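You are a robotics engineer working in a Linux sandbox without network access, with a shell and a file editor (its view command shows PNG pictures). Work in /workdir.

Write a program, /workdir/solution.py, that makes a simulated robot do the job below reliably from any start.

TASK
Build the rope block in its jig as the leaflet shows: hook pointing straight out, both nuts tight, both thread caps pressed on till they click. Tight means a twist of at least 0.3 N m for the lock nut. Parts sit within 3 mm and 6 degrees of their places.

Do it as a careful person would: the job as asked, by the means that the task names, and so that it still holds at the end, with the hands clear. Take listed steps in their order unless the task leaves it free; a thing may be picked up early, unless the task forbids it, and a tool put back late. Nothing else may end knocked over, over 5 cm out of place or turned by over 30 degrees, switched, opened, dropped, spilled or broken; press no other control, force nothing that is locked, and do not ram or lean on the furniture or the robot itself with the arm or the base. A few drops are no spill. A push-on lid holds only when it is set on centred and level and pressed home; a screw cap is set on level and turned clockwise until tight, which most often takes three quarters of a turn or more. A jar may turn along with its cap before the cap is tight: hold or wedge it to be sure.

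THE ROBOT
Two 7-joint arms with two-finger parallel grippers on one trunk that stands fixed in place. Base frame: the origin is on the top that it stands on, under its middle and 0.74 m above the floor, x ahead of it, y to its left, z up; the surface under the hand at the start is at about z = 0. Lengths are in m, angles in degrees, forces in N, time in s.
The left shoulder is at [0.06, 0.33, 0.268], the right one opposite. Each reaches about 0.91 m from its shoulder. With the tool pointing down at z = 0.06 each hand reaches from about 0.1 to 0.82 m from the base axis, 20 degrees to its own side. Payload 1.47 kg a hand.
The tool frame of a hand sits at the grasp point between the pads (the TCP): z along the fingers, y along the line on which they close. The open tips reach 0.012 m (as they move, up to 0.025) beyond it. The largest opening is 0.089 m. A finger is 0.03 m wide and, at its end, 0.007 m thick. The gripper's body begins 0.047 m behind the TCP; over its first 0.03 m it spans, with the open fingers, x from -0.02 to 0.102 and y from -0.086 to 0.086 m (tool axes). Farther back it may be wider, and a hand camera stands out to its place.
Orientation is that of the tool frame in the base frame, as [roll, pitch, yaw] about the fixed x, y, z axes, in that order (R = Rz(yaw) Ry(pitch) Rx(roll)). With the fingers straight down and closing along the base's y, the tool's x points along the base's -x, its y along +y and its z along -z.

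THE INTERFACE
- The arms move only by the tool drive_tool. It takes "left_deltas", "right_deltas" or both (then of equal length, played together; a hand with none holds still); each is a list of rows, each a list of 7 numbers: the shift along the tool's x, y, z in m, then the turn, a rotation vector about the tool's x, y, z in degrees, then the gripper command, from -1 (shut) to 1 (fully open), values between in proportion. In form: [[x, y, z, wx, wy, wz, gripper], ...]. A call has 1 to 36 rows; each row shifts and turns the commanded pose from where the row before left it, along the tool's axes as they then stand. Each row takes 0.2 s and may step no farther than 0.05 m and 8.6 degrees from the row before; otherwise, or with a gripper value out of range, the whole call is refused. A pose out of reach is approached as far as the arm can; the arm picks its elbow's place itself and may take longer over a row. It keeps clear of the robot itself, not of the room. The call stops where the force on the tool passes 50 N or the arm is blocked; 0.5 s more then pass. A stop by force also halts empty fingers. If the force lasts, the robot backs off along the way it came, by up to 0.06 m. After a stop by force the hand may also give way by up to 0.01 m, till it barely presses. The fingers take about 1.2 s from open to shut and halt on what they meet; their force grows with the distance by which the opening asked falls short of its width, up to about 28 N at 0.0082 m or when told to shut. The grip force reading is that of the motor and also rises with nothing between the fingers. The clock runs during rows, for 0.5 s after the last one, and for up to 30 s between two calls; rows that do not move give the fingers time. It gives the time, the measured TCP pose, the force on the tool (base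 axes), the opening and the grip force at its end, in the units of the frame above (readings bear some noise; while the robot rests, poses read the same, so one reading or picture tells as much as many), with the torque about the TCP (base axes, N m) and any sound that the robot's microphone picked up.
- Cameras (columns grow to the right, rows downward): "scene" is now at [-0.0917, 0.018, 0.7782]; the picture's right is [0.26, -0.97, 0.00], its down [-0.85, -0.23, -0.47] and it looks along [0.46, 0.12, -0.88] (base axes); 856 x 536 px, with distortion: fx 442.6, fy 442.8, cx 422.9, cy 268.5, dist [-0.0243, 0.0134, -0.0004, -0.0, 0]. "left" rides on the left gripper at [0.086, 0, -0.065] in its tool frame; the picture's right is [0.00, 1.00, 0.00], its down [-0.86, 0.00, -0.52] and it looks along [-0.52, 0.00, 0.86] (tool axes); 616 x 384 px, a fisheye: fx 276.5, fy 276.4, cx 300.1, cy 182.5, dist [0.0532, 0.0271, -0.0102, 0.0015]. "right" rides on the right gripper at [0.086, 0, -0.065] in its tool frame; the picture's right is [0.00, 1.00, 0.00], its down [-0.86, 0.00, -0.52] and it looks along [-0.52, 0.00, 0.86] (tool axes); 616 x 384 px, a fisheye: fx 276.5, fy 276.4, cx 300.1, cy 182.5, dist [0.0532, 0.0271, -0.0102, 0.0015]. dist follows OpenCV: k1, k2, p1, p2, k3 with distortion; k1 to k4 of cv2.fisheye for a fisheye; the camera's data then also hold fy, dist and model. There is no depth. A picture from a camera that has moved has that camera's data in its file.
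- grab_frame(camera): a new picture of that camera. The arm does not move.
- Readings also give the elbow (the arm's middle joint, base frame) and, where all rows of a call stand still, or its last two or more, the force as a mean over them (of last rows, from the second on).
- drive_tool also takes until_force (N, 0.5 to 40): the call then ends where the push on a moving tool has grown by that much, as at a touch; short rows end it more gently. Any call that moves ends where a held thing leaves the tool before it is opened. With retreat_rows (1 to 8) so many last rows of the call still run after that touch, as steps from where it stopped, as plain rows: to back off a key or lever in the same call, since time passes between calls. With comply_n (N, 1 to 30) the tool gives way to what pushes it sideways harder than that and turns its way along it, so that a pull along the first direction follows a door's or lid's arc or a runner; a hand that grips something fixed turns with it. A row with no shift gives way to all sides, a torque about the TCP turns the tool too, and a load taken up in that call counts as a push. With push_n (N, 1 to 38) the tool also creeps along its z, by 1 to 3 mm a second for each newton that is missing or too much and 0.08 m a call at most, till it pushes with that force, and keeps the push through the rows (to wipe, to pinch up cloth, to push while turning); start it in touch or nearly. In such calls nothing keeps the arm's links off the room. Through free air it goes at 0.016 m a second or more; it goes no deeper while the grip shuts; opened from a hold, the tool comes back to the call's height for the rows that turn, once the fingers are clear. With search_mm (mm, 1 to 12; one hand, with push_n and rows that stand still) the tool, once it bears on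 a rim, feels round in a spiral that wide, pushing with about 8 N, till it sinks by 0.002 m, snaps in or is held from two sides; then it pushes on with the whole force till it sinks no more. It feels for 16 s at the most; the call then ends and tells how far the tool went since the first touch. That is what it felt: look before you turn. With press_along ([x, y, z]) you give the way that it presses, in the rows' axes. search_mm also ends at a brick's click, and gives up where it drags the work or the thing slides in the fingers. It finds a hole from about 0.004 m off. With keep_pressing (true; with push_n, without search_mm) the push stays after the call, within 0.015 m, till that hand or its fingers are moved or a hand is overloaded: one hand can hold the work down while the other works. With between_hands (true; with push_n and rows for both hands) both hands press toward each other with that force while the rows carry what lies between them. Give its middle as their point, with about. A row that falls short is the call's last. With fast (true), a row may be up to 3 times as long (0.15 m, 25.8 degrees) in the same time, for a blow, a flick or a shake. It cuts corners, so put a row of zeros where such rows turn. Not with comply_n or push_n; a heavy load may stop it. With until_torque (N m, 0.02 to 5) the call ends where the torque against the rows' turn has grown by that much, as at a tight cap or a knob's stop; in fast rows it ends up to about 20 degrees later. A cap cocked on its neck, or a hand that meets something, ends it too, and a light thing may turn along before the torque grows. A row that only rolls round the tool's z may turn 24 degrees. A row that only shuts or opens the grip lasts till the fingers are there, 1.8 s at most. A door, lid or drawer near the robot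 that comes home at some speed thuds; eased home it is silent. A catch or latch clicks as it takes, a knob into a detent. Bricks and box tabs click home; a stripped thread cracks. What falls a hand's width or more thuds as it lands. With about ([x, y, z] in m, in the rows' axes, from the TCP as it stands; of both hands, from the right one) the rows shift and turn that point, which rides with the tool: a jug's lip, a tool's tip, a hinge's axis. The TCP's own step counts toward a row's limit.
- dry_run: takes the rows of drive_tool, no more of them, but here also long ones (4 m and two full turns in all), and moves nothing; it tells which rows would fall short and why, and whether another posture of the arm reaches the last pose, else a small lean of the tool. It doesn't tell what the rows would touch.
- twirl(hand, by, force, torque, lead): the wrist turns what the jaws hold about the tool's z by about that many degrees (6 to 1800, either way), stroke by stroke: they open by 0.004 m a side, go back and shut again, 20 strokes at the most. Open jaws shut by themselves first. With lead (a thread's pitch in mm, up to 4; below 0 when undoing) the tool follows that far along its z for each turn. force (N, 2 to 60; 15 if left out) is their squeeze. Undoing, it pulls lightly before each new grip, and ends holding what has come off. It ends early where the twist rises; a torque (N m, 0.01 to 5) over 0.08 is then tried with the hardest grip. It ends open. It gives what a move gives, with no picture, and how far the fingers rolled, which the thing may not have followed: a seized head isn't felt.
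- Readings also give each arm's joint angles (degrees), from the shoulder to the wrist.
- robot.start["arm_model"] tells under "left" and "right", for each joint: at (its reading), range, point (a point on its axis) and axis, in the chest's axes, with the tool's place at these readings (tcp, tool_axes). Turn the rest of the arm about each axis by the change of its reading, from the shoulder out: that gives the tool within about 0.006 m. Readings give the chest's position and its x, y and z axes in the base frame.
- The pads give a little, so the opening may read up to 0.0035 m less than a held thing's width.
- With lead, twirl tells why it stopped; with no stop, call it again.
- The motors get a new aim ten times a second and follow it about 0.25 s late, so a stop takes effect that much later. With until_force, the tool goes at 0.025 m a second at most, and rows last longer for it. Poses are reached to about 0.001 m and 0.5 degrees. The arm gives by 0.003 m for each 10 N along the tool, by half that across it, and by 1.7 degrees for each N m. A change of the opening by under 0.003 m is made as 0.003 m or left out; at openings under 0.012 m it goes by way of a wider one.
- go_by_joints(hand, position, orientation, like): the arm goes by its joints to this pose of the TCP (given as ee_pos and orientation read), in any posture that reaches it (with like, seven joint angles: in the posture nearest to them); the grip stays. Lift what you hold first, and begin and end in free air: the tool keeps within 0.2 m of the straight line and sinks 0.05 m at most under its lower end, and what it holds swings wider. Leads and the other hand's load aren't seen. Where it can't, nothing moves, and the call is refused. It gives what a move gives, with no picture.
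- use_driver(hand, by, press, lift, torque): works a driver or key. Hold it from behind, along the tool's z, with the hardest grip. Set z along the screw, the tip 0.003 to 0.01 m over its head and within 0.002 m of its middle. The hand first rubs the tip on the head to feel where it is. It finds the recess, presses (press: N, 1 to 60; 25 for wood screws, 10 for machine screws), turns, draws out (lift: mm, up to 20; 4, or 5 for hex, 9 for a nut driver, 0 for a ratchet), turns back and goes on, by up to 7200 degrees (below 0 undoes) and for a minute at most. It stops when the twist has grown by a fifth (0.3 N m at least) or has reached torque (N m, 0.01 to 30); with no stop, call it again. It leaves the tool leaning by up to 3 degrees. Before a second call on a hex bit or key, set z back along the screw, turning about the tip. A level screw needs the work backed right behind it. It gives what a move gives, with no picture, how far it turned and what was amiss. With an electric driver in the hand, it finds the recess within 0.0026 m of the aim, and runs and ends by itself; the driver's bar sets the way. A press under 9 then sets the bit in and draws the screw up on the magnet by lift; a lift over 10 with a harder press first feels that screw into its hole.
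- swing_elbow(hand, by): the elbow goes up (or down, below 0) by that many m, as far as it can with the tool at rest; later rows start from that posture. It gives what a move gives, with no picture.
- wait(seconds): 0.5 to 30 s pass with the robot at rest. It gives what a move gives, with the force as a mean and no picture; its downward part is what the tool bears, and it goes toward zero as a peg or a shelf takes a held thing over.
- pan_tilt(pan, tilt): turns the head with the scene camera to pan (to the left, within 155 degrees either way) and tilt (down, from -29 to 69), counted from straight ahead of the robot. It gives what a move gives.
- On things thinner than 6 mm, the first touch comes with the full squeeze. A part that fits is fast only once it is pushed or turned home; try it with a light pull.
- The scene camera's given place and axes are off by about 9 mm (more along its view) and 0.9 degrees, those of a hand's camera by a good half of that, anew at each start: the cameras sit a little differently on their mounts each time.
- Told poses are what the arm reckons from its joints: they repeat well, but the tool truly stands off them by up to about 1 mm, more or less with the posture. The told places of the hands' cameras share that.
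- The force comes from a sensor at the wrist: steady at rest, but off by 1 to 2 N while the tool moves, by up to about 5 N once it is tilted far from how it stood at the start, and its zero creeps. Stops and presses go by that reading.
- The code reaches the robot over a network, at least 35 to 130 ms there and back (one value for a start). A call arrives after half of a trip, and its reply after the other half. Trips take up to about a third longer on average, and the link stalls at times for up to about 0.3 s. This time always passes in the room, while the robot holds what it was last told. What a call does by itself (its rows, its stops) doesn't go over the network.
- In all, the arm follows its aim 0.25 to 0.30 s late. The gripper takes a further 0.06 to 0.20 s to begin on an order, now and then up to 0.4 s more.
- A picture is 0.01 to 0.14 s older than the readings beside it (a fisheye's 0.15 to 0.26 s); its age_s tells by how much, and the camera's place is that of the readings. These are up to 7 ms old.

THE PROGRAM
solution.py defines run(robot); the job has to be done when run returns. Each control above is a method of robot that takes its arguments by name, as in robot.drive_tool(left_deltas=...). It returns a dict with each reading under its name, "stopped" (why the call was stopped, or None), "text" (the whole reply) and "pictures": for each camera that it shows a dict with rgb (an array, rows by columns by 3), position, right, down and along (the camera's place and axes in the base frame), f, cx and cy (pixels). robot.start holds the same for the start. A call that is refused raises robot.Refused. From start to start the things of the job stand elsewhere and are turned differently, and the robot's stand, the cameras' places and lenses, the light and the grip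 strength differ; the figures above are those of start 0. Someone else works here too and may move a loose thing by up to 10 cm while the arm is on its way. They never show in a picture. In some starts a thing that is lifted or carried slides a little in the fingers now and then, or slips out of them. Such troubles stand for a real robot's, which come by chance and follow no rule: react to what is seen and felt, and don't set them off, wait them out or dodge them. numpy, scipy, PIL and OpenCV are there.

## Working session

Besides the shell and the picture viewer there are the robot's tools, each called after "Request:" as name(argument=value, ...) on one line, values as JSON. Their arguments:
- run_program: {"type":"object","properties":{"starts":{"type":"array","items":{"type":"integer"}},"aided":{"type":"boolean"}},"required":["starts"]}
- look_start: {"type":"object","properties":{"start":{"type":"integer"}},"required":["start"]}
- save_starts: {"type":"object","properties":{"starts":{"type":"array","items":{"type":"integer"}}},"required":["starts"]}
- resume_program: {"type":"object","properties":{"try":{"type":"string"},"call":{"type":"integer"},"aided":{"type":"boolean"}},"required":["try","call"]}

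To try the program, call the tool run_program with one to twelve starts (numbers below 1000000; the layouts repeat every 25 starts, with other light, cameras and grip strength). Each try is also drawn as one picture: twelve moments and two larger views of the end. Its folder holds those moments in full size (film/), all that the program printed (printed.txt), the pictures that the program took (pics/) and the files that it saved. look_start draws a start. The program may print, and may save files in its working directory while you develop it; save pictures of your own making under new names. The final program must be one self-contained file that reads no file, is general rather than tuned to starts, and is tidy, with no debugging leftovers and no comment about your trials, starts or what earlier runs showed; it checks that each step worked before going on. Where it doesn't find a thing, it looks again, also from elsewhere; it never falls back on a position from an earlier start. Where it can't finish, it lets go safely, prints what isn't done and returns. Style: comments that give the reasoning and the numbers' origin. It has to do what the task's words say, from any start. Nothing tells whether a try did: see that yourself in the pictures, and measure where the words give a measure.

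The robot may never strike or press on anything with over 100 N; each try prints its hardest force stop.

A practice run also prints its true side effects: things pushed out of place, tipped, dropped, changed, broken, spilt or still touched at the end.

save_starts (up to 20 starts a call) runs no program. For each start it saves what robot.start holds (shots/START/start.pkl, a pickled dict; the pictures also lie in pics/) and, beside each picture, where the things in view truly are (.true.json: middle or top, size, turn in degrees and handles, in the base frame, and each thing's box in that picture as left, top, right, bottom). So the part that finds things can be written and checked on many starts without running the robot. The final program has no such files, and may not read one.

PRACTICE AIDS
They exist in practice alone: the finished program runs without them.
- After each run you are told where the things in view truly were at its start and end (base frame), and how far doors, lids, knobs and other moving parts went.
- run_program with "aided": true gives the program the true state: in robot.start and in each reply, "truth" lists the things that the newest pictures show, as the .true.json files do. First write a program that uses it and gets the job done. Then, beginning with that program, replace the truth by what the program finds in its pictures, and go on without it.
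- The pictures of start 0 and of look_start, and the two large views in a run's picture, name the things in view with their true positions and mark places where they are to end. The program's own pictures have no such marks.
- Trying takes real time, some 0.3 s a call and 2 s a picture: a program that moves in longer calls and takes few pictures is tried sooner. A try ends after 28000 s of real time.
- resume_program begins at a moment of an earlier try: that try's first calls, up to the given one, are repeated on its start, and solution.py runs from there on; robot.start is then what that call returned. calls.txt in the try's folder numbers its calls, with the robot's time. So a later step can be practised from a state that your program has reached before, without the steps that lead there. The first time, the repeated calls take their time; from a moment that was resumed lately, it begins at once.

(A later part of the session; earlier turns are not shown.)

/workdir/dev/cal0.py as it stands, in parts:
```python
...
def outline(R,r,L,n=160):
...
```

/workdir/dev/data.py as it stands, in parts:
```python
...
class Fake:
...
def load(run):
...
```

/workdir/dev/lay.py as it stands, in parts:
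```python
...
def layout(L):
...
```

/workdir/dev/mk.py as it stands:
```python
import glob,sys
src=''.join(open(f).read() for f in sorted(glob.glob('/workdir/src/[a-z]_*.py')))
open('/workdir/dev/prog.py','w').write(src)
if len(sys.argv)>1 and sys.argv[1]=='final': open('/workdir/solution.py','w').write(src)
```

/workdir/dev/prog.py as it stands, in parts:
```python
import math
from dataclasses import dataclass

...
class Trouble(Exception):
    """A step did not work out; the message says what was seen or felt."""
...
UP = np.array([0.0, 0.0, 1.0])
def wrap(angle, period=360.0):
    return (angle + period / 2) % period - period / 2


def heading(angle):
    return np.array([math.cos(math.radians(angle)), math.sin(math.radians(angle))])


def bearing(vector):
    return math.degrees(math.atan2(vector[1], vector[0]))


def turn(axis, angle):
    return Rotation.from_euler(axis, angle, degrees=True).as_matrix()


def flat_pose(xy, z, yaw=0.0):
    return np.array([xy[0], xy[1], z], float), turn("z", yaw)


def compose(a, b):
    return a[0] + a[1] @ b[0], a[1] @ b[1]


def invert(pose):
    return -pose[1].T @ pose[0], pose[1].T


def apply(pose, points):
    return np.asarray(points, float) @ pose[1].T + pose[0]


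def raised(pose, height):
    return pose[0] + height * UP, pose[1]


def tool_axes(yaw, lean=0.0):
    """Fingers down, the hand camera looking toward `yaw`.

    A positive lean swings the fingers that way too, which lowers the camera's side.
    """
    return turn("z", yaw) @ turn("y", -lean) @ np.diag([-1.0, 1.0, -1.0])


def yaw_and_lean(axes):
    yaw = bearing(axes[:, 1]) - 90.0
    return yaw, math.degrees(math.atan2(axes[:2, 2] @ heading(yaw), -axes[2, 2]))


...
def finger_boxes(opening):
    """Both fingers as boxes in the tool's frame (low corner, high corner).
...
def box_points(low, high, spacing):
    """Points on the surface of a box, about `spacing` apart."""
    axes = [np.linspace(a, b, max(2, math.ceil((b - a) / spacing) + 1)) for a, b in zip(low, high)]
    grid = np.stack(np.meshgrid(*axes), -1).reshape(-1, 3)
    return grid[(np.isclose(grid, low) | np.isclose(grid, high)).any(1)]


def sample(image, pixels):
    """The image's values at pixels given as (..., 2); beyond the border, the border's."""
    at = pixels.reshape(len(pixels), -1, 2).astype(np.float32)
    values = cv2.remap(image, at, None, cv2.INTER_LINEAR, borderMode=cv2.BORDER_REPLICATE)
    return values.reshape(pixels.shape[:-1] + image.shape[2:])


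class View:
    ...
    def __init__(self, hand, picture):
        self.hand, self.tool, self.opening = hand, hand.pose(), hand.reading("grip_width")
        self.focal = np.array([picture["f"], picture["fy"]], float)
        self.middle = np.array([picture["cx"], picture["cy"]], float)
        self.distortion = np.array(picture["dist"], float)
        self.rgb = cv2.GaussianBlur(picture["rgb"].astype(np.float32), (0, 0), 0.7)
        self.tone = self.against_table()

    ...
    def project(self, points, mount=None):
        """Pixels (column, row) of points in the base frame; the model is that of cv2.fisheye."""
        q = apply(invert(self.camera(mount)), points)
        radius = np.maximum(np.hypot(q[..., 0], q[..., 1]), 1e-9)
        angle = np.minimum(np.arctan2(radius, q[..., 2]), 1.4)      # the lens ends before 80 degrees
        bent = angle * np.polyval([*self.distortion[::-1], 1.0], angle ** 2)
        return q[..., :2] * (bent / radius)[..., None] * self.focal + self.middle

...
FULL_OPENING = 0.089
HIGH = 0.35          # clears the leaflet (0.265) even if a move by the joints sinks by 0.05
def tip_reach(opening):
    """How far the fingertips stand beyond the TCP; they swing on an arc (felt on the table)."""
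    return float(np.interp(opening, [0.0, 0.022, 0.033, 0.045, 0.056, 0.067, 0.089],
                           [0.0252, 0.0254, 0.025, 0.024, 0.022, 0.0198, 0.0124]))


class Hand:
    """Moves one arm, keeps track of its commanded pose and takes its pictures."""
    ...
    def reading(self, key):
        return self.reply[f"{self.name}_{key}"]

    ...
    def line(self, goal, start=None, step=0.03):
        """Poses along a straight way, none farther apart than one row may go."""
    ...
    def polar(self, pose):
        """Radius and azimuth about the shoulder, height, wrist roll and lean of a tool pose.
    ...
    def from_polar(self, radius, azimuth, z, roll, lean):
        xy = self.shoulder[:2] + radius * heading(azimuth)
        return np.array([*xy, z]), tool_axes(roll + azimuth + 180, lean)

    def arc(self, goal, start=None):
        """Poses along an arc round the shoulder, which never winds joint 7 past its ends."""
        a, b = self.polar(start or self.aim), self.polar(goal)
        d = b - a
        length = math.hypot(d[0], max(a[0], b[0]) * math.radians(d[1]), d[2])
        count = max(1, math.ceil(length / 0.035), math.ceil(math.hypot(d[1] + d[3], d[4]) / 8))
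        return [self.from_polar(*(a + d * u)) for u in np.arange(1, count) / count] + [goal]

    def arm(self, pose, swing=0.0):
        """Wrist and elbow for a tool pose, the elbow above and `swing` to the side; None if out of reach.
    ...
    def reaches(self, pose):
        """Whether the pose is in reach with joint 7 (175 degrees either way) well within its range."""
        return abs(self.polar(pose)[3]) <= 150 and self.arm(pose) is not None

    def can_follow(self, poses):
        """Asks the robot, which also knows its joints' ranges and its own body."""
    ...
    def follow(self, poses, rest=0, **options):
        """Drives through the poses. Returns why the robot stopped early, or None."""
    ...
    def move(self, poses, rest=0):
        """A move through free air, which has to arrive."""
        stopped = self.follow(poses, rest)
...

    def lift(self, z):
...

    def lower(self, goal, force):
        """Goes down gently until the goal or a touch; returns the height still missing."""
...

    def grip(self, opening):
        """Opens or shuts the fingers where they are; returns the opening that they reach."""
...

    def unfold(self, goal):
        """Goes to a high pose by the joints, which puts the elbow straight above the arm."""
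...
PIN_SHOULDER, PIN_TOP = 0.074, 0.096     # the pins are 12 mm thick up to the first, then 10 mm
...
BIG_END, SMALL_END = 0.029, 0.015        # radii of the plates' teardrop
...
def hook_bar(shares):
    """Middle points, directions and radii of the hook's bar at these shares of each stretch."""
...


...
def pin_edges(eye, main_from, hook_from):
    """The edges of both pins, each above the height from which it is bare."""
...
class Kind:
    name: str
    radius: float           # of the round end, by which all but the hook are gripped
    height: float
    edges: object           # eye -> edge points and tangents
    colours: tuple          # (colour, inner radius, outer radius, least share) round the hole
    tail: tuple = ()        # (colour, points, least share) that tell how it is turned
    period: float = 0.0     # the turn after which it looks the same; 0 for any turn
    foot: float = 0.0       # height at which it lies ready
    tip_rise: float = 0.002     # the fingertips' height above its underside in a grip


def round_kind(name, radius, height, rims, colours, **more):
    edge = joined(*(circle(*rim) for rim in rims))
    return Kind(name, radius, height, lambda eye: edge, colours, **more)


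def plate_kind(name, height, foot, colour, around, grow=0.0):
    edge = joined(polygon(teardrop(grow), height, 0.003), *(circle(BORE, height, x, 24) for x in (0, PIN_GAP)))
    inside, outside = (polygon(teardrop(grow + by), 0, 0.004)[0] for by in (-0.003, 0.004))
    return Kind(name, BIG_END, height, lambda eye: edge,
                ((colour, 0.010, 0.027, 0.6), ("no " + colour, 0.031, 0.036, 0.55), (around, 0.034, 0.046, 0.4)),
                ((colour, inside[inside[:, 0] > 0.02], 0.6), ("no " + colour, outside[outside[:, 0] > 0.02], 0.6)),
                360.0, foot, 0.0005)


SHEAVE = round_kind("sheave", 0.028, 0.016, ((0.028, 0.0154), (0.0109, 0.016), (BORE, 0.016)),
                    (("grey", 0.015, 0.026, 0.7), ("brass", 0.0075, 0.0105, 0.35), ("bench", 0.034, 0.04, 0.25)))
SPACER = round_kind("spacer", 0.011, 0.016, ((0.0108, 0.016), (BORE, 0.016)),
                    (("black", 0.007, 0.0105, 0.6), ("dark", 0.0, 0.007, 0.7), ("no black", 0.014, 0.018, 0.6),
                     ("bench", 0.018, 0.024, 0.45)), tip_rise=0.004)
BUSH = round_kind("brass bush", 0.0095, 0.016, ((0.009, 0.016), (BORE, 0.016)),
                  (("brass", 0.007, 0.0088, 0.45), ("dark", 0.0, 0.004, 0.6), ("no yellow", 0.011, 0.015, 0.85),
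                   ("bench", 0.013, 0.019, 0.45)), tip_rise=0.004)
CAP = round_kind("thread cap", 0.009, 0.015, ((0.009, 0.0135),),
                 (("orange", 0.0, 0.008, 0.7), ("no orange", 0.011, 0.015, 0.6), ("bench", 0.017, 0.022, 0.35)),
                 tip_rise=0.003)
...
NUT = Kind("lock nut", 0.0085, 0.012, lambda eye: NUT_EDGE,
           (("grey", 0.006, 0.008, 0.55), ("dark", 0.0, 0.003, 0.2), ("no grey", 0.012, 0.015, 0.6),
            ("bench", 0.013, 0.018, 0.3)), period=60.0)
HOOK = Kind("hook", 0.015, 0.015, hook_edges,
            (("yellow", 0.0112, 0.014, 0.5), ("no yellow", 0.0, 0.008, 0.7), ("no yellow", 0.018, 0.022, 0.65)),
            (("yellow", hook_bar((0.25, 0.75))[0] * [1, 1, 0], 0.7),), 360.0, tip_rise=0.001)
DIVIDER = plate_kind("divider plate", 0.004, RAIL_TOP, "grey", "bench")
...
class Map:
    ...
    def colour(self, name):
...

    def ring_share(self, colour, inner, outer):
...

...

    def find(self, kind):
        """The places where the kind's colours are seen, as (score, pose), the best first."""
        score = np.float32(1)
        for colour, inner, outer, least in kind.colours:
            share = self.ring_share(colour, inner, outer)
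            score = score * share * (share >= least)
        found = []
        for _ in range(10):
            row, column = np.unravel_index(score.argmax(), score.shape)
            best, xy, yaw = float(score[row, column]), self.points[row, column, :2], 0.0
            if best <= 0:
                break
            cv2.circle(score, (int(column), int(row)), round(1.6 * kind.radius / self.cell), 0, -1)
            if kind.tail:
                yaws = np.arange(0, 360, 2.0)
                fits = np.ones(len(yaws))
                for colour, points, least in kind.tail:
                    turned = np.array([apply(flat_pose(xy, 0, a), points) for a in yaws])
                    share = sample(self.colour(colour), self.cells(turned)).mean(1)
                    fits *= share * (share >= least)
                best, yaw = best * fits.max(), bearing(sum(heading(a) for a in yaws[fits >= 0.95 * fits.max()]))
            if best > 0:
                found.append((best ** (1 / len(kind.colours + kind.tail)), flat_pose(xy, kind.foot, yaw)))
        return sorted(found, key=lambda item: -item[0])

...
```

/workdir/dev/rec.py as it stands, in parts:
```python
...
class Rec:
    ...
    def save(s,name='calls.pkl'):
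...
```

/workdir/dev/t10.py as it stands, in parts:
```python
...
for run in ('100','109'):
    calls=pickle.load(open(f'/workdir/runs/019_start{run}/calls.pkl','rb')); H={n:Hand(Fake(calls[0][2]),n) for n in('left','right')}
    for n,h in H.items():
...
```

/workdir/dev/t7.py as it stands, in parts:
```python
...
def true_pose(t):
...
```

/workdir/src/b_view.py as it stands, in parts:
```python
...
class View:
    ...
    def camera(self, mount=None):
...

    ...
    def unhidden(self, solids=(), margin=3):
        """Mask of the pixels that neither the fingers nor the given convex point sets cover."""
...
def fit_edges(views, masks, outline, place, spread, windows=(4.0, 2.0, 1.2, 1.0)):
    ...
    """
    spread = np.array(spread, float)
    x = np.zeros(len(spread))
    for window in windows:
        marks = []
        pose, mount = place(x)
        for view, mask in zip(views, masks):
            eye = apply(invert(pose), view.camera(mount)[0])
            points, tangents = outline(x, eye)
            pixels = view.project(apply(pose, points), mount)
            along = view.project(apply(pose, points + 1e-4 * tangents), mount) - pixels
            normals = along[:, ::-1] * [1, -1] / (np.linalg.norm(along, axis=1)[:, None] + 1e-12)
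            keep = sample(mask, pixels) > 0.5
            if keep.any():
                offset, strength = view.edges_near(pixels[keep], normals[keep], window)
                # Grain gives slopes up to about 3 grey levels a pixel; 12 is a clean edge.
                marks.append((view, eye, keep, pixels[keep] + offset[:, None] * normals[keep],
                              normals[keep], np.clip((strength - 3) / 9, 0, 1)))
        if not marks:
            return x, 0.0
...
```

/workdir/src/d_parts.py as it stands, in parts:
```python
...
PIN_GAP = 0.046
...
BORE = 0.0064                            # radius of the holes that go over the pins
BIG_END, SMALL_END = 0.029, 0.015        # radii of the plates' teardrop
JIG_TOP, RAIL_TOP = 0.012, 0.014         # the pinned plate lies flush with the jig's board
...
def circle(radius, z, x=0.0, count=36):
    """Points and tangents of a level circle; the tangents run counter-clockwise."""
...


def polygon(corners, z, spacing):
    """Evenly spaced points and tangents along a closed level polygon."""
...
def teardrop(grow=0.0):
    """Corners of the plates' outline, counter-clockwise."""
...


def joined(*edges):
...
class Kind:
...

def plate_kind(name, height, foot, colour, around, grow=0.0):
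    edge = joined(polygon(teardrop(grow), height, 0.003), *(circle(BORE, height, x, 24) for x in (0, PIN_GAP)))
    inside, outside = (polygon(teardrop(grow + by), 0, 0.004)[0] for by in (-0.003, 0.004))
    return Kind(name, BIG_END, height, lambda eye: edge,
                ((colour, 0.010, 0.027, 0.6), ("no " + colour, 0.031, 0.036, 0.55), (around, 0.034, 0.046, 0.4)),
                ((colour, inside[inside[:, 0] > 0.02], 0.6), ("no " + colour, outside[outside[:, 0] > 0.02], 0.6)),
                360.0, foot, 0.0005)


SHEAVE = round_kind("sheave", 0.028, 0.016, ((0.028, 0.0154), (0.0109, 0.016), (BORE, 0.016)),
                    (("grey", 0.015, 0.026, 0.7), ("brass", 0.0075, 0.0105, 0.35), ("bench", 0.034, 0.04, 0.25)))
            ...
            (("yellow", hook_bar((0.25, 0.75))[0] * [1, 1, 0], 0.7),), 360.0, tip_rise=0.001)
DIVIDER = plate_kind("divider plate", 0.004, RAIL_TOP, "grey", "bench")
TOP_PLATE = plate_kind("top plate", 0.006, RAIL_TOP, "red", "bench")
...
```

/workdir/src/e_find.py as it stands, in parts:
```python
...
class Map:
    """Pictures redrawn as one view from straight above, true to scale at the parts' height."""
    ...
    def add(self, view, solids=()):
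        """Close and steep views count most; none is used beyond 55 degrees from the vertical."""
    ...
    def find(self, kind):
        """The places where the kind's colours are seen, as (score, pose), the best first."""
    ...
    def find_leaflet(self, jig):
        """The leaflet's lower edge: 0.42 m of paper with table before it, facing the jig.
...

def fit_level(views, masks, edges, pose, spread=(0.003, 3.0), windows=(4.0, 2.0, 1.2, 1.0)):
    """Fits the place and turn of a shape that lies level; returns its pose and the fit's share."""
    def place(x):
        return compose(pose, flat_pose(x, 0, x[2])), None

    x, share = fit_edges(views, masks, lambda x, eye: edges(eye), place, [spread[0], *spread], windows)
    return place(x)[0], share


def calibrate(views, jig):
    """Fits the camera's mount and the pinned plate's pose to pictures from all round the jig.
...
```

```bash
cd /workdir; python3 - <<'E'
s=open('src/d_parts.py').read()
a=s.index('def plate_kind'); b=s.index('SHEAVE = ')
s=s[:a]+'''def plate_kind(name, height, foot, colour, least, around, grow=0.0):
    edge = joined(polygon(teardrop(grow), height, 0.003), *(circle(BORE, height, x, 24) for x in (0, PIN_GAP)))
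    inside, outside = (polygon(teardrop(grow + by), 0, 0.004)[0] for by in (-0.003, 0.004))
    return Kind(name, BIG_END, height, lambda eye: edge,
                ((colour, 0.010, 0.027, least), ("no " + colour, 0.031, 0.036, 0.55), around),
                ((colour, inside[inside[:, 0] > 0.02], least), ("no " + colour, outside[outside[:, 0] > 0.02], 0.6)),
                360.0, foot, 0.0005)


def leaflet_edges(eye):
    """The lower and the side edges of the A3 leaflet, which leans back by 27 degrees."""
    points, tangents = polygon(np.array([(-0.21, 0), (0.21, 0), (0.21, 0.297), (-0.21, 0.297)]), 0, 0.01)
    axes = turn("x", 63)
    keep = (points[:, 1] < 0.2) & (eye @ axes[:, 2] > 0.03)
    return points[keep] @ axes.T, tangents[keep] @ axes.T


'''+s[b:]
a=s.index('DIVIDER = ')
s=s[:a]+'''DIVIDER = plate_kind("divider plate", 0.004, RAIL_TOP, "grey", 0.6, ("bench", 0.034, 0.046, 0.4))
TOP_PLATE = plate_kind("top plate", 0.006, RAIL_TOP, "red", 0.6, ("table", 0.034, 0.046, 0.15))
# The pins hide some of the pinned plate, and the edge of its pocket adds 1.3 mm.
PINNED_PLATE = plate_kind("pinned plate", JIG_TOP, 0.0, "red", 0.45, ("wood", 0.034, 0.046, 0.6), grow=0.0013)
'''
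open('src/d_parts.py','w').write(s)
s=open('src/b_view.py').read()
s=s.replace('''            points, tangents = outline(x, eye)
''','''            points, tangents = outline(x, eye)
            if not len(points):
                continue
''')
open('src/b_view.py','w').write(s)
s=open('src/e_find.py').read()
s=s.replace('''def fit_level(''','''def close_up(view, solids=(), level=0.015):
    """The map of one picture, at about its own resolution."""
    eye = view.camera()[0]
    return Map(eye[:2] - 1.4 * eye[2], eye[:2] + 1.4 * eye[2], min(eye[2] / 220, 0.0015), level).add(view, solids)


def fit_level(''')
open('src/e_find.py','w').write(s)
E
cat > dev/t11.py <<'E'
from data import *
import time
def cyl(xy,r,z0,z1): return np.vstack([circle(r,z,count=12)[0]+[*xy,0] for z in np.linspace(z0,z1,6)])
solids=[cyl((0,0),.055,0,.3),cyl((.06,.33),.066,0,.3),cyl((.06,-.33),.066,0,.3)]
for run in ('100','102','109','120','121','107'):
    H,V,T=load('019_start'+run); t0=time.time()
    C=Map((-.05,-.65),(.95,.7),.005,0)
    for v in V[2:12]: C.add(v,solids)
    F=sorted([f for v in V[2:12] for f in close_up(v,solids).find(PINNED_PLATE)],key=lambda f:-f[0]); jig=F[0][1]; p=C.find_leaflet(jig); t=[t for t in T if 'leaf' in t['name']][0]
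    print(run,[(round(float(f[0]),2),*f[1][0][:2].round(2).tolist()) for f in F],round(time.time()-t0,1))
    for n in H:
        j,q=calibrate([w for w in V[12:] if w.hand.name==n][:7],jig)
    p,q=fit_level(V[2:12],[v.unhidden() for v in V[2:12]],leaflet_edges,p,(.02,3),(12,6,3,1.5))
    print('    ',(apply(invert(p),t['centre'])).round(3),round(bearing(p[1][:,0]),1),t['yaw'],round(q,2))
E
python3 dev/mk.py; cd dev; python3 t11.py
```

```text
100 [(0.87, 0.25, 0.12), (0.86, 0.25, 0.12), (0.86, 0.25, 0.13), (0.75, 0.24, 0.09), (0.61, 0.24, 0.08)] 2.8
     [0.001 0.097 0.133] -86.8 -86.0 0.58
102 [(0.84, 0.57, 0.01), (0.83, 0.57, 0.0), (0.82, 0.56, -0.01), (0.8, 0.56, -0.0), (0.64, 0.58, 0.01)] 2.5
     [0.    0.095 0.133] 178.1 178.0 0.54
109 [(0.86, 0.43, 0.0), (0.86, 0.43, 0.0), (0.85, 0.43, -0.0), (0.82, 0.43, -0.0), (0.78, 0.43, 0.0), (0.61, 0.48, 0.0), (0.58, 0.48, 0.0)] 2.5
     [-0.     0.094  0.133] -1.9 -2.0 0.63
120 [(0.87, 0.31, -0.03), (0.84, 0.31, -0.03), (0.84, 0.3, -0.03), (0.81, 0.31, -0.02), (0.81, 0.31, -0.01), (0.8, 0.3, -0.01), (0.79, 0.3, -0.02), (0.73, 0.3, -0.06)] 2.7
     [0.    0.097 0.133] -86.8 -87.0 0.73
121 [(0.87, 0.3, -0.04), (0.86, 0.3, -0.03), (0.86, 0.3, -0.03), (0.86, 0.3, -0.04), (0.84, 0.31, -0.04), (0.83, 0.31, -0.04), (0.74, 0.3, -0.06), (0.6, 0.31, -0.09)] 2.7
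     [0.    0.098 0.133] -87.8 -88.0 0.73
107 [(0.86, 0.25, -0.03), (0.85, 0.24, -0.03), (0.85, 0.25, -0.03), (0.83, 0.25, -0.03), (0.83, 0.24, -0.02), (0.83, 0.25, -0.04), (0.59, 0.24, -0.07), (0.57, 0.26, -0.08)] 2.7
     [0.    0.096 0.133] -89.0 -90.0 0.53
```

```bash
cd /workdir; python3 - <<'E'
s=open('src/d_parts.py').read()
s=s.replace('''    tip_rise: float = 0.002     # the fingertips' height above its underside in a grip
''','''    tip_rise: float = 0.002     # the fingertips' height above its underside in a grip

    def discs(self):
        """Its footprint as circles (x, y, radius)."""
        if self is HOOK:
            middle, _, radius = hook_bar((0.0, 0.5))
            return [(0, 0, self.radius), *np.hstack([middle[:, :2], radius])]
        if self.tail:
            return [(PIN_GAP * u, 0, BIG_END + (SMALL_END - BIG_END) * u) for u in (0, 0.35, 0.7, 1)]
        return [(0, 0, self.radius * (1.15 if self is NUT else 1))]

    def points(self):
        return np.vstack([circle(radius, z, x, 12)[0] + [0, y, 0]
                          for x, y, radius in self.discs() for z in (0, self.height)])

    def width(self):
        return 0.0135 if self is HOOK else 2 * self.radius

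    def opening(self):
        """The hook's eye and tip leave little room beside its shank."""
        return self.width() + (0.008 if self is HOOK else 0.014)
''')
open('src/d_parts.py','w').write(s)
E
cat > src/f_bench.py <<'E'


# --------------------------------------------------------------------------
# What stands where, and how far a hand stays from it
# --------------------------------------------------------------------------

class Solid:
    """A box, given by its ranges in a frame and widened by `radius`; a line so becomes a cylinder."""

    def __init__(self, frame, x, y, z, radius=0.0):
        ranges = np.array([x, y, z], float)
        self.pose = apply(frame, ranges.mean(1)), frame[1]
        self.half, self.radius = np.ptp(ranges, axis=1) / 2, radius
        self.top = self.pose[0][2] + np.abs(frame[1][2]) @ (self.half + [radius, radius, 0])

    def distance(self, points):
        q = np.abs((points - self.pose[0]) @ self.pose[1]) - self.half
        aside = np.hypot(*np.maximum(q[:, :2], 0).T) + np.minimum(q[:, :2].max(1), 0) - self.radius
        return np.hypot(np.maximum(aside, 0), np.maximum(q[:, 2], 0)) + np.minimum(np.maximum(aside, q[:, 2]), 0)

    def points(self):
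        box = box_points(-self.half, self.half, 0.06)
        return apply(self.pose, (box[:, None] + circle(self.radius, 0, count=10)[0]).reshape(-1, 3))


def post(frame, radius, low, high, x=0.0, y=0.0):
    return Solid(frame, (x, x), (y, y), (low, high), radius)


@dataclass(eq=False)
class Part:
    kind: Kind
    pose: tuple
    score: float = 1.0

    def solids(self):
        return [post(self.pose, radius, 0, self.kind.height, x, y) for x, y, radius in self.kind.discs()]


@functools.cache
def hand_points(opening):
    """The surface of the fingers, and that of the hand above them with its camera and wrist."""
    boxes = finger_boxes(opening)
    links = min(0.086, opening / 2 + 0.05)
    body = [((-0.02, -links, -0.09), (0.02, links, -0.047)), ((0.02, -0.025, -0.10), (0.11, 0.025, -0.047)),
            ((-0.04, -0.055, -0.18), (0.04, 0.055, -0.085))]
    return (np.vstack([box_points(*box, 0.005) for box in boxes[:4]]),
            np.vstack([*(box_points(*box, 0.008) for box in boxes[4:] + body),
                       *(circle(0.05, z, count=16)[0] for z in np.arange(-0.29, -0.17, 0.02))]))


class Bench:
    """Everything on the table. Places in the jig are given in the frame of the pinned plate."""

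    def __init__(self, hands):
        self.hands = hands
        self.origin = flat_pose((0, 0), 0)
        self.robot = [post(self.origin, 0.05, 0, 0.02), post(self.origin, 0.04, 0, 0.7)]     # the mast
        for hand in hands:
            self.robot += [post(self.origin, 0.065, 0, 0.02, *hand.shoulder[:2]),
                           post(self.origin, 0.052, 0, 0.35, *hand.shoulder[:2])]
        self.leaflet, self.walls, self.rack, self.spanner = [], [], [], []
        self.jig = None         # the pinned plate's pose as it lay at first, square in its pocket
        self.plate = None       # the same now; it has 1 mm and 3 degrees of play
        self.loose, self.built = [], []

    def set_leaflet(self, pose):
        """The leaflet leans on a foot 0.193 m deep. It stands at the back of the table, so
        the wall is taken to begin 0.04 m behind it, though not within the arms' own bulk."""
        self.leaflet = [Solid(compose(pose, (np.zeros(3), turn("x", 63))), (-0.21, 0.21), (0, 0.297), (-0.006, 0)),
                        Solid(pose, (-0.21, 0.21), (0, 0.193), (0, 0.008)),
                        Solid(pose, (-0.17, 0.17), (0.1, 0.193), (0, 0.2))]
        yaw = bearing(pose[1][:, 0])
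        room = flat_pose((0, 0), 0, yaw + wrap(bearing(self.jig[1][:, 0]) - yaw, 90))
        behind = max(*(apply(pose, [(-0.21, 0.233, 0), (0.21, 0.233, 0)]) @ room[1][:, 1]),
                     *(hand.shoulder @ room[1][:, 1] + 0.13 for hand in self.hands))
        self.walls = [Solid(room, (-2, 2), (behind, behind + 1), (0, 2))]

    def set_rack(self):
        """The rack's rails lie under the plates, 0.012 m to the small end's side of their main holes."""
        holes = apply(invert(self.jig), [part.pose[0] for part in self.loose if part.kind.foot])
        if len(holes):
            x = np.median(holes[:, 0]) + 0.012
            self.rack = [Solid(self.jig, (x - 0.03, x + 0.03), (holes[:, 1].min() - 0.05, holes[:, 1].max() + 0.05),
                               (0, RAIL_TOP - 0.003))]

    def set_spanner(self, blue):
        """The spanner stands in a small block, its blue handle 0.085 m long and on top."""
        middle = blue.mean(0)
        frame = flat_pose(middle, 0, bearing(np.linalg.svd(blue - middle, full_matrices=False)[2][0]))
        self.spanner = [Solid(frame, (-0.038, 0.038), (0, 0), (0.083, 0.102), 0.011),
                        post(frame, 0.015, 0, 0.09), Solid(frame, (-0.024, 0.024), (-0.024, 0.024), (0, 0.03))]

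    def board(self):
        """The jig's board, and the block on which the hook rests."""
        return [Solid(self.jig, (-0.052, 0.128), (-0.051, 0.051), (0, JIG_TOP)),
                Solid(self.jig, (0.094, 0.128), (-0.041, 0.041), (0, 0.032))]

    def pins(self):
        return [post(self.plate, 0.006, 0, PIN_TOP, x) for x in (0, PIN_GAP)]

    def stack(self):
        parts = [Part(part.kind, compose(self.plate, part.pose)) for part in self.built]
        return self.pins() + [solid for part in parts for solid in part.solids()]

    def bare_from(self, x):
        """The height above which the pin at `x` is bare."""
        return max([JIG_TOP] + [part.pose[0][2] + part.kind.height for part in self.built
                                if part.pose[0][0] == x or part.kind.foot])

    def screens(self):
        """Point sets of all that stands tall and so hides the table."""
        solids = self.robot + self.leaflet + self.spanner + (self.stack() if self.built else [])
        return [points[points[:, 2] < 0.3] for points in (solid.points() for solid in solids)]

    def fixed(self):
        return self.robot + self.leaflet + self.walls + self.spanner + self.rack

    def obstacles(self, hand, without=None, jig=True):
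        """All that a hand must keep clear of; the other arm counts as parked straight ahead."""
        other = next(h for h in self.hands if h is not hand)
        solids = self.fixed() + [Solid(flat_pose(other.shoulder, 0), (-0.2, 0.41), (-0.085, 0.085), (0.33, 0.8))]
        if jig:
            solids += self.board() + self.stack()
        return solids + [solid for part in self.loose if part is not without for solid in part.solids()]

    def clearance(self, hand, pose, opening, solids, load=None, swing=0.12):
        """The gap, up to 0.02 m, that is left beyond the margins; negative if there is none.

        The margins are 1 mm at the fingers, 4 mm at the hand and its load, and the links' own
        thickness along the forearm. Driven by its tool, the arm lets its elbow wander aside.
        """
        if not hand.reaches(pose):
            return -1.0
        fingers, body = hand_points(round(opening, 3))
        points = apply(pose, np.vstack([fingers, body] + ([] if load is None else [load])))
        margins = np.where(np.arange(len(points)) < len(fingers), 0.001, 0.004)
        gap = min(0.02, points[len(fingers):len(fingers) + len(body), 2].min() - 0.006)
        for solid in solids:
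            if solid.top < 0.15 and math.dist(solid.pose[0][:2], pose[0][:2]) > solid.half.max() + 0.2:
                continue
            low = points[:, 2] < solid.top + 0.025
            if low.any():
                gap = min(gap, (solid.distance(points[low]) - margins[low]).min())
        for side in (-swing, swing):
            forearm = np.linspace(*hand.arm(pose, side), 6)
            for solid in self.leaflet + self.walls:
                gap = min(gap, (solid.distance(forearm) - np.linspace(0.055, 0.11, 6)).min())
        return gap

    def on_open_table(self, kind, xy):
        """Whether a loose part can lie there at all; what seems to lie elsewhere is a false find."""
        solids = self.robot + self.leaflet + self.walls + self.spanner + self.board()
        if not kind.foot:
            solids = solids + self.rack
        return all(solid.distance(np.array([[*xy, 0.004]]))[0] > 0.004 for solid in solids)

    def notice(self, chart, kinds):
        """Brings the list of loose parts up to date with what a map shows."""
        for kind in kinds:
            found = [Part(kind, pose, score) for score, pose in chart.find(kind)
                     if score > 0.75 and self.on_open_table(kind, pose[0][:2])]
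            for part in [part for part in self.loose if part.kind is kind]:
                same = [new for new in found if math.dist(new.pose[0], part.pose[0]) < 0.015]
                if same:
                    part.pose, part.score = same[0].pose, same[0].score
                    found.remove(same[0])
                elif chart.shows(part):
                    self.loose.remove(part)
            self.loose += found
E
python3 - <<'E'
s=open('/workdir/src/e_find.py').read()
s=s.replace('''    def find(self, kind):''','''    def shows(self, part):
        """Whether the map covers a part's place, with enough around it to find it there."""
        around = np.vstack([part.kind.points(), circle(part.kind.radius + 0.015, 0)[0]])
        cells = self.cells(apply(part.pose, around))
        inside = (cells > 0).all() and (cells < np.array(self.weight.shape[::-1]) - 1).all()
        return inside and sample(self.colour("seen"), cells).min() > 0.5

    def find(self, kind):''')
open('/workdir/src/e_find.py','w').write(s)
s=open('/workdir/src/a_head.py').read()
s=s.replace("import math\n","import copy\nimport functools\nimport math\n",1)
open('/workdir/src/a_head.py','w').write(s)
E
cat > src/g_move.py <<'E'


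# --------------------------------------------------------------------------
# Ways and grips
# --------------------------------------------------------------------------

def grasps(kind):
    """The tool's poses, in a part's frame, from which that part can be gripped, as (lean, pose).

    The hook is taken by the slanting stretch of its shank, the only place where it cannot
    pivot between the pads; all else across the round end. A leaning tool reaches close to the
    shoulder or far from it. It holds the part near its fingers' lower corners.
    """
    spot = (0.0345, 0.008) if kind is HOOK else (0, 0)
    yaws = ((39, 219) if kind is HOOK else (0, 180) if kind.tail
            else range(30, 390, 60) if kind is NUT else range(0, 360, 15))
    for lean in (0, -6, 10, -12, 20, -20, 28, -30, -40):
        shift = float(np.clip(lean / 1500, -0.008, 0.008))
        rise = max(kind.tip_rise, 0.0005 + (0.015 - abs(shift)) * abs(math.sin(math.radians(lean))))
        if rise <= 0.6 * kind.height:
            for yaw in yaws:
                axes = tool_axes(yaw, lean)
                yield lean, (np.array([*spot, rise]) - axes @ [shift, 0, tip_reach(kind.width())], axes)


class Mover:
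    """Plans and makes the moves. One arm works at a time while the other is parked."""

    def __init__(self, bench):
        self.bench = bench
        self.active = None
        self.failed = []        # (hand, pose) that the robot could not reach

    def has_failed(self, hand, pose):
        return any(hand is h and math.dist(pose[0], p[0]) < 0.02 and np.trace(pose[1].T @ p[1]) > 2.98
                   for h, p in self.failed)

    def clear(self, hand, poses, opening, solids, load=None, swing=0.12):
        return all(self.bench.clearance(hand, pose, opening, solids, load, swing) > 0 for pose in poses)

    def route(self, hand, start, goal, opening, solids, load=None):
        """The lowest clear way between two poses, or None."""
        for height in (0.0, 0.14, 0.18, 0.24, HIGH):
            vias = []
            for pose in (start, goal):
                radius, azimuth, z, roll, lean = hand.polar(pose)
                within = (hand.from_polar(r, azimuth, max(z, height), roll, lean)
                          for r in np.arange(radius, 0.1, -0.02))
                vias.append(next(filter(hand.reaches, within), pose))
            poses = hand.line(vias[0], start) + hand.arc(vias[1], vias[0]) + hand.line(goal, vias[1])
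            if self.clear(hand, poses, opening, solids, load):
                return poses
        return None

    def approach(self, hand, goal, opening):
        """A high pose from which the goal is in easy reach, and the way down from it; or None."""
        radius, azimuth, _, roll, lean = hand.polar(goal)
        solids = self.bench.obstacles(hand)
        for r, tilt in ((np.clip(radius, 0.3, 0.55), 0), (0.48, 0), (0.48, lean), (0.38, 0)):
            high = hand.from_polar(r, azimuth, HIGH, roll, tilt)
            if self.clear(hand, [high], opening, solids):
                way = self.route(hand, high, goal, opening, solids)
                if way:
                    return high, way
        return None

    def rise(self, hand):
        """Takes an empty hand up to the travelling height."""
        if hand.aim[0][2] < HIGH - 0.02:
            found = self.approach(hand, hand.aim, hand.opening)
            if found:
                hand.move(found[1][-2::-1] + [found[0]])
            else:
                radius, azimuth, _, roll, _ = hand.polar(hand.aim)
                hand.lift(0.14)
                hand.move(hand.line(hand.from_polar(np.clip(radius, 0.3, 0.55), azimuth, HIGH, roll, 0)))

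    def swing(self, hand, high):
        """Goes between high poses, on a wider arc where the elbow would swing back to the wall."""
        solids = self.bench.walls
        if not self.clear(hand, hand.arc(high), hand.opening, solids, swing=0.0):
            for pose in (hand.aim, high):
                hand.unfold(hand.from_polar(0.48, *hand.polar(pose)[1:]))
        hand.unfold(high)

    def park(self):
        if self.active:
            self.rise(self.active)
            self.swing(self.active, self.active.from_polar(0.3, 0, HIGH, 0, 0))
            self.active = None

    def drive(self, hand, poses, rest=0):
        """Follows a way after asking the robot; a goal that it cannot reach is not tried again."""
        try:
            if not hand.can_follow(poses):
                raise Trouble(f"the {hand.name} arm cannot get there")
            hand.move(poses, rest)
        except Trouble:
            self.failed.append((hand, poses[-1]))
            raise

    def travel(self, hand, goal, opening):
        """Takes an empty hand to a pose: directly if it is near, else by way of a high pose."""
        way = None
        if hand is not self.active:
            self.park()
        elif math.dist(hand.aim[0], goal[0]) < 0.13 and abs(hand.polar(hand.aim)[3] - hand.polar(goal)[3]) < 65:
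            way = self.route(hand, hand.aim, goal, max(opening, hand.opening), self.bench.obstacles(hand))
        self.active = hand
        if not way:
            found = self.approach(hand, goal, opening)
            if not found:
                self.failed.append((hand, goal))
                raise Trouble(f"the {hand.name} arm has no clear way")
            self.rise(hand)
            self.swing(hand, found[0])
            way = found[1]
        hand.opening = opening
        self.drive(hand, way)

    def carry(self, hand, held, goal):
        load = apply(held.pose, held.kind.points())
        way = self.route(hand, hand.aim, goal, held.kind.width(), self.bench.obstacles(hand), load)
        if not way:
            raise Trouble(f"there is no clear way for the {held.kind.name}")
        self.drive(hand, way)
E
cat > src/h_job.py <<'E'


# --------------------------------------------------------------------------
# The job
# --------------------------------------------------------------------------

@dataclass
class Step:
    kind: Kind
    x: float            # the pin: 0 for the main pin, PIN_GAP for the hook's
    seat: float         # height of the part's underside at the end
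    rest: float = None  # where it comes to rest when merely slid on, if that is higher

    def name(self):
        return f"{self.kind.name} on the {'hook' if self.x else 'main'} pin at {self.seat * 1000:.0f} mm"

    def pose(self, yaw=0.0):
        return flat_pose((self.x, 0), self.rest or self.seat, yaw)


# The leaflet's order; the heights add up from the parts' thicknesses.
STEPS = [Step(SPACER, PIN_GAP, 0.012), Step(SHEAVE, 0, 0.012), Step(DIVIDER, 0, 0.028),
         Step(BUSH, PIN_GAP, 0.032), Step(SHEAVE, 0, 0.032), Step(HOOK, PIN_GAP, 0.032),
         Step(DIVIDER, 0, 0.048), Step(SPACER, PIN_GAP, 0.052), Step(SHEAVE, 0, 0.052),
         Step(TOP_PLATE, 0, 0.068), Step(NUT, 0, 0.075, 0.084), Step(NUT, PIN_GAP, 0.075, 0.084),
         Step(CAP, 0, 0.088, 0.089), Step(CAP, PIN_GAP, 0.088, 0.089)]

TABLE = (-0.06, -0.68), (0.96, 0.68)       # corners of the area that the arms can reach


class Job:
    def __init__(self, robot):
        self.robot = robot
        self.hands = [Hand(robot, name) for name in ("left", "right")]
        self.bench = Bench(self.hands)
        self.mover = Mover(self.bench)
        self.steps = list(STEPS)        # those still to do
        self.chart = None               # the table as first seen
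        self.held = None                # the part in the fingers, its pose in the tool's frame

    # ---- Looking round ----

    def first_look(self):
        """Pictures from high poses, which are safe wherever the leaflet and the wall stand."""
        for hand in sorted(self.hands, key=lambda h: -h.side * h.aim[0][1]):
            radius, azimuth, _, roll, _ = hand.polar(hand.aim)
            if hand.side * azimuth < 0:         # stretching first brings the elbow in from the side
                radius = max(radius, 0.48)
            hand.move(hand.line(hand.from_polar(radius, azimuth, HIGH, roll, 0)))
            hand.unfold(hand.from_polar(0.48, 0, HIGH, roll, 0))
            hand.unfold(hand.from_polar(0.3, 0, HIGH, 0, 0))
        views = []
        for hand in self.hands:
            for radius, azimuth, roll in ((0.3, 0, 50), (0.5, 0, -30), (0.5, 0, 125), (0.5, -28, -140),
                                          (0.5, -28, 40), (0.5, 0, 30)):
                hand.unfold(hand.from_polar(radius, hand.side * azimuth, HIGH, hand.side * roll, 0))
                views.append(hand.look())
            hand.unfold(hand.from_polar(0.3, 0, HIGH, 0, 0))
        return views

    def find_jig(self, views):
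        bench = self.bench
        found = [find for view in views for find in close_up(view, bench.screens()).find(PINNED_PLATE)]
        if not found:
            raise Trouble("the jig is not to be seen")
        bench.jig = bench.plate = max(found, key=lambda find: find[0])[1]
        chart = Map(*TABLE, 0.005, level=0.0)
        for view in views:
            chart.add(view, bench.screens())
        leaflet = chart.find_leaflet(bench.jig)
        if leaflet is None:
            raise Trouble("the leaflet is not to be seen, so no low move is safe")
        bench.set_leaflet(leaflet)
        return leaflet

    def calibrate(self, hand):
        """Pictures of the jig with the wrist turned all round, from near and far."""
        bench, views = self.bench, []
        azimuth = bearing(bench.jig[0] - hand.shoulder)
        for roll, z, ahead, aside in ((-130, 0.19, 0, 0), (-90, 0.14, 0, 0.05), (-40, 0.14, 0.04, 0),
                                      (0, 0.14, -0.04, -0.03), (40, 0.19, 0.03, 0.05),
                                      (90, 0.14, 0, -0.05), (130, 0.14, 0.03, 0.02)):
            yaw = azimuth + 180 + roll
            xy = bench.jig[0][:2] + ahead * heading(yaw) + aside * heading(yaw + 90)
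            try:
                self.mover.travel(hand, (np.array([*xy, z]), tool_axes(yaw)), FULL_OPENING)
                views.append(hand.look())
            except Trouble:
                continue
        if len(views) < 4:
            raise Trouble(f"the {hand.name} hand cannot look at the jig from enough sides")
        bench.jig, share = calibrate(views, bench.jig)
        bench.plate = bench.jig
        if share < 0.6:
            raise Trouble(f"the {hand.name} camera's pictures do not fit the pinned plate")
        return views

    def survey(self):
        bench = self.bench
        views = self.first_look()
        leaflet = self.find_jig(views)
        near = [view for hand in self.hands for view in self.calibrate(hand)]
        leaflet, share = fit_level(views, [view.unhidden() for view in views], leaflet_edges, leaflet,
                                   (0.02, 3.0), (12, 6, 3, 1.5))
        if share > 0.25:
            bench.set_leaflet(leaflet)
        handle = Map(*TABLE, 0.003, level=0.093)
        for view in views:
            handle.add(view, bench.screens())
        blue = handle.points[handle.ring_share("blue", 0, 0.004) > 0.6][:, :2]
        if len(blue) > 20:
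            bench.set_spanner(blue[np.linalg.norm(blue - np.median(blue, axis=0), axis=1) < 0.06])
        self.chart = Map(*TABLE, 0.00125)
        for view in views + near:
            self.chart.add(view, bench.screens())
        bench.notice(self.chart, (DIVIDER, TOP_PLATE))
        bench.set_rack()
        bench.notice(self.chart, self.kinds())
        self.search(self.kinds())

    def kinds(self):
        return list(dict.fromkeys(step.kind for step in self.steps))

    def missing(self, kinds):
        return [kind for kind in kinds
                if sum(part.kind is kind for part in self.bench.loose) < sum(step.kind is kind for step in self.steps)]

    def search(self, kinds, near=None):
        """Looks from one place after another until as many parts are known as are needed."""
        spots = [np.array([x, y]) for x in (0.15, 0.38, 0.6, 0.8) for y in (0.0, 0.22, -0.22, 0.47, -0.47)]
        if near is not None:
            spots = [near, *sorted(spots, key=lambda spot: math.dist(spot, near))]
        for spot in spots:
            if not self.missing(kinds):
                return
            view = self.look_at(spot)
            if view:
                self.bench.notice(close_up(view, self.bench.screens()), self.kinds())

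    def look_at(self, spot):
        """A picture of that place from the first pose that gives one, or None."""
        for hand in sorted(self.hands, key=lambda h: math.dist(h.shoulder[:2], spot)):
            for z, roll, back in itertools.product((0.24, HIGH), (0, 70, -70, 140, -140), (0.0, 0.12)):
                yaw = bearing(spot - hand.shoulder[:2]) + 180 + roll
                pose = np.array([*(spot - back * heading(yaw)), z]), tool_axes(yaw)
                if not self.mover.has_failed(hand, pose) and self.mover.approach(hand, pose, FULL_OPENING):
                    try:
                        self.mover.travel(hand, pose, FULL_OPENING)
                        return hand.look()
                    except Trouble:
                        break
        return None

    # ---- Choosing a grip ----

    def seat_yaws(self, step, grasp):
        """The part's turns on its pin. The fingers have to close across the line of the pins.

        Tightening the nuts turns the pinned plate clockwise to the end of its play and leaves
        the hook behind on its rest, so the hook is laid for that.
        """
        if step.kind is HOOK:
            return [wrap(bearing(self.bench.jig[1][:, 0]) - bearing(self.bench.plate[1][:, 0])) - 3.0]
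        return [0.0] if step.kind.tail else [a - yaw_and_lean(grasp[1])[0] for a in (0, 180)]

    def seat_pose(self, hand, step, grasp):
        """The tool's pose with the part on its seat, or None if this grip cannot put it there."""
        bench, solids = self.bench, self.bench.obstacles(hand, jig=False)
        poses = [compose(compose(bench.plate, step.pose(yaw)), grasp) for yaw in self.seat_yaws(step, grasp)]
        for pose in sorted(poses, key=lambda pose: abs(hand.polar(pose)[3])):
            above = raised(pose, 0.135 - step.pose()[0][2])
            if (abs(yaw_and_lean(pose[1])[1]) < 13 and not self.mover.has_failed(hand, above)
                    and self.mover.clear(hand, [raised(pose, 0.01), above], step.kind.opening(), solids)):
                return pose
        return None

    def choices(self, part, step, direct_only=False):
        """The grips on a part as (cost, hand, grasp), the best first."""
        bench, kind, found = self.bench, part.kind, []
        for hand in self.hands:
            solids = bench.obstacles(hand, without=part)
            for lean, grasp in grasps(kind):
                pose = compose(part.pose, grasp)
                if (direct_only and abs(lean) > 13) or self.mover.has_failed(hand, raised(pose, 0.075)):
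                    continue
                gap = bench.clearance(hand, pose, kind.opening(), solids)
                if gap <= 0:
                    continue
                seat = self.seat_pose(hand, step, grasp) if abs(lean) < 13 else None
                if seat is None and direct_only:
                    continue
                radius, _, _, roll, _ = hand.polar(pose)
                # Setting the part down on the way is the last resort. Otherwise: room round the
                # fingers, an upright tool, little wrist roll and a middling reach.
                cost = (60 * (seat is None) - 2500 * min(gap, 0.012) + 1.2 * abs(lean) + 0.06 * abs(roll)
                        + 100 * max(0, 0.26 - radius, radius - 0.55) + 150 * max(0, -hand.side * pose[0][1])
                        + (0 if seat is None else 0.06 * abs(hand.polar(seat)[3])))
                found.append((cost, hand, grasp))
        return sorted(found, key=lambda choice: choice[0])

    def usable(self, hand, part, grasp):
        """Whether there is a way to a grip, and straight down to it."""
        pose, opening = compose(part.pose, grasp), part.kind.opening()
        return (self.mover.clear(hand, [raised(pose, z) for z in (0.0, 0.015, 0.035, 0.055)], opening,
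                                 self.bench.obstacles(hand, without=part))
                and self.mover.approach(hand, raised(pose, 0.075), opening) is not None)

    def choose(self, step):
        parts = [part for part in self.bench.loose if part.kind is step.kind]
        choices = [(cost - 100 * part.score, hand, part, grasp)
                   for part in parts for cost, hand, grasp in self.choices(part, step)]
        for _, hand, part, grasp in sorted(choices, key=lambda choice: choice[0]):
            if self.usable(hand, part, grasp):
                return hand, part, grasp
        raise Trouble(f"no hand can get at a {step.kind.name}" if parts else f"no {step.kind.name} is to be seen")

    # ---- Fetching ----

    def measure(self, part, view):
        """Fits a loose part's edges in a close picture; returns whether they are there."""
        mask = view.unhidden(self.bench.screens())
        starts = (0, 20, 40) if part.kind is NUT else (0,)
        pose, share = max((fit_level([view], [mask], part.kind.edges, compose(part.pose, flat_pose((0, 0), 0, yaw)),
                                     (0.003, 10.0 if part.kind.period else 1e-3)) for yaw in starts),
                          key=lambda fit: fit[1])
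        if share > 0.45:
            part.pose = pose
        return share > 0.45

    def find_grip(self, step):
        """Brings a hand over a part and looks at it until the grip and the picture agree."""
        bench, last_seen = self.bench, None
        for _ in range(8):
            if not any(part.kind is step.kind for part in bench.loose):
                self.search([step.kind], last_seen)
            hand, part, grasp = self.choose(step)
            last_seen = part.pose[0][:2]
            self.mover.travel(hand, raised(compose(part.pose, grasp), 0.075), step.kind.opening())
            view = hand.look()
            bench.notice(close_up(view, bench.screens()), self.kinds())
            if part not in bench.loose or math.dist(part.pose[0][:2], last_seen) > 0.012:
                continue                    # someone has moved it
            if not self.measure(part, view):
                bench.loose.remove(part)
                continue
            lean, yaw = yaw_and_lean(grasp[1])[1], yaw_and_lean(hand.aim[1])[0]
            for _, other, grasp in self.choices(part, step):
                to_yaw, to_lean = yaw_and_lean(compose(part.pose, grasp)[1])
                if (other is hand and abs(to_lean - lean) < 1 and abs(wrap(to_yaw - yaw)) < 35
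                        and self.usable(hand, part, grasp)):
                    return hand, part, grasp
        raise Trouble(f"no {step.kind.name} stays where it was seen")

    def pick(self, step):
        hand, part, grasp = self.find_grip(step)
        kind, pose = part.kind, compose(part.pose, grasp)
        down = hand.line(raised(pose, 0.075)) + hand.line(raised(pose, 0.024), raised(pose, 0.075), 0.02)
        if not hand.can_follow(down + [pose]):
            self.mover.failed.append((hand, raised(pose, 0.075)))
            raise Trouble(f"the {hand.name} arm cannot reach down to the {kind.name}")
        hand.move(down, rest=1)
        if hand.lower(pose, 6) > 0.003:
            raise Trouble(f"the fingers met something beside the {kind.name}")
        width = hand.grip(0.0)
        # The pads give by up to 3.5 mm, and a nut is 2.6 mm wider over its corners.
        if not -0.005 < width - kind.width() < 0.003:
            hand.grip(kind.opening())
            raise Trouble(f"the fingers closed to {width * 1000:.0f} mm on the {kind.name}")
        self.bench.loose.remove(part)
        in_hand = compose(invert(hand.pose()), part.pose)
        in_hand[0][1] = invert(grasp)[0][1]             # the fingers have centred it
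        self.held = Part(kind, in_hand)
        hand.lift(hand.aim[0][2] + 0.045)
        return hand

    def still_held(self, hand):
        if hand.reading("grip_width") < self.held.kind.width() - 0.006:
            kind, self.held = self.held.kind, None
            raise Trouble(f"the {kind.name} slipped out of the fingers")

    def release(self, hand):
        kind, self.held = self.held.kind, None
        hand.grip(kind.opening())

    def spare_place(self, hand, step):
        """A tool pose that sets the held part on free table, from where it can go straight to its pin."""
        bench, kind, grasp = self.bench, self.held.kind, invert(self.held.pose)
        solids = bench.obstacles(hand)
        spots = np.array([(x, y, 0.004) for x in np.arange(0.14, 0.7, 0.03) for y in np.arange(-0.45, 0.46, 0.03)])
        room = np.min([solid.distance(spots) for solid in solids], axis=0)
        table = sample(self.chart.ring_share("table", 0, 0.08), self.chart.cells(spots))
        reach = np.linalg.norm(spots[:, :2] - hand.shoulder[:2], axis=1)
        cost = np.abs(reach - 0.42) + 0.5 * np.linalg.norm(spots - hand.aim[0], axis=1) - 4 * np.minimum(room, 0.07)
        for index in np.argsort(cost):
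            if room[index] < kind.radius + 0.02 or table[index] < 0.6:
                continue
            azimuth = bearing(spots[index] - hand.shoulder)
            for roll in (0, 40, -40, 80, -80, 120, -120):
                part = Part(kind, flat_pose(spots[index], 0, azimuth + 180 + roll - yaw_and_lean(grasp[1])[0]))
                pose, points = compose(part.pose, grasp), apply(part.pose, kind.points())
                if (min(solid.distance(points).min() for solid in solids) > 0.015
                        and not self.mover.has_failed(hand, raised(pose, 0.045))
                        and self.mover.clear(hand, [pose, raised(pose, 0.045), raised(pose, 0.075)], kind.opening(), solids)
                        and self.choices(part, step, direct_only=True)):
                    return part, pose
        raise Trouble(f"there is no free place for the {kind.name}")

    def set_down(self, hand, step):
        part, pose = self.spare_place(hand, step)
        self.mover.carry(hand, self.held, raised(pose, 0.045))
        self.still_held(hand)
        hand.lower(pose, 3)
        self.release(hand)
        self.bench.loose.append(part)
        hand.lift(pose[0][2] + 0.075)

    # ---- Putting a part on its pin ----

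    def measure_pins(self, views):
        bench = self.bench
        load = [apply(self.held.pose, self.held.kind.points())] if self.held else []
        masks = [view.unhidden([apply(view.tool, points) for points in load]) for view in views]
        bare = bench.bare_from(0), bench.bare_from(PIN_GAP)
        pose, share = fit_level(views, masks, lambda eye: pin_edges(eye, *bare), bench.plate, (0.002, 2.0))
        if share < 0.4:
            raise Trouble("the pins are not where they were")
        bench.plate = pose

    def measure_held(self, view):
        """Fits the held part's edges; returns whether it still sits as it was gripped."""
        view = copy.copy(view)
        view.tool = self.bench.origin
        kind, before = self.held.kind, self.held.pose
        pose, share = fit_level([view], [view.unhidden()], kind.edges, before, (0.002, 4.0 if kind.period else 1e-3))
        self.held.pose = pose
        return share > 0.4 and math.dist(pose[0], before[0]) < (0.004 if kind is HOOK else 0.002)

    def line_up(self, hand, step):
        """Looks at the pins from both sides of the load, then returns the tool's pose at the seat."""
        seat = self.seat_pose(hand, step, invert(self.held.pose))
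        if seat is None:
            return None
        views, yaw = [], yaw_and_lean(seat[1])[0]
        above = raised(seat, 0.135 - step.pose()[0][2])
        sides = [np.r_[0.03 * heading(yaw) + side * heading(yaw + 90), 0] for side in (0.06, -0.06)]
        for shift in sorted(sides, key=lambda shift: math.dist(above[0] + shift, hand.aim[0])):
            self.mover.carry(hand, self.held, (above[0] + shift, above[1]))
            self.still_held(hand)
            views.append(hand.look())
        self.still_held(hand)
        if not self.measure_held(views[-1]):
            return None
        self.measure_pins(views)
        return self.seat_pose(hand, step, invert(self.held.pose))

    def slide_on(self, hand, step, seat):
        """Lowers the held part over its pin; returns whether it went all the way.

        Where it catches, on the pin's tip or shoulder or on the bush, it is lifted a little
        and tried again about a millimetre aside, in widening rings.
        """
        bench = self.bench
        hand.move(hand.line(raised(seat, hand.aim[0][2] - seat[0][2])))
        hand.move(hand.line(raised(seat, PIN_TOP + 0.005 - step.pose()[0][2]), step=0.01), rest=2)
        self.still_held(hand)
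        # On the lowest seats the hand would meet the pins' tips; the part slides the rest alone.
        body = apply(seat, hand_points(round(step.kind.opening(), 3))[1])
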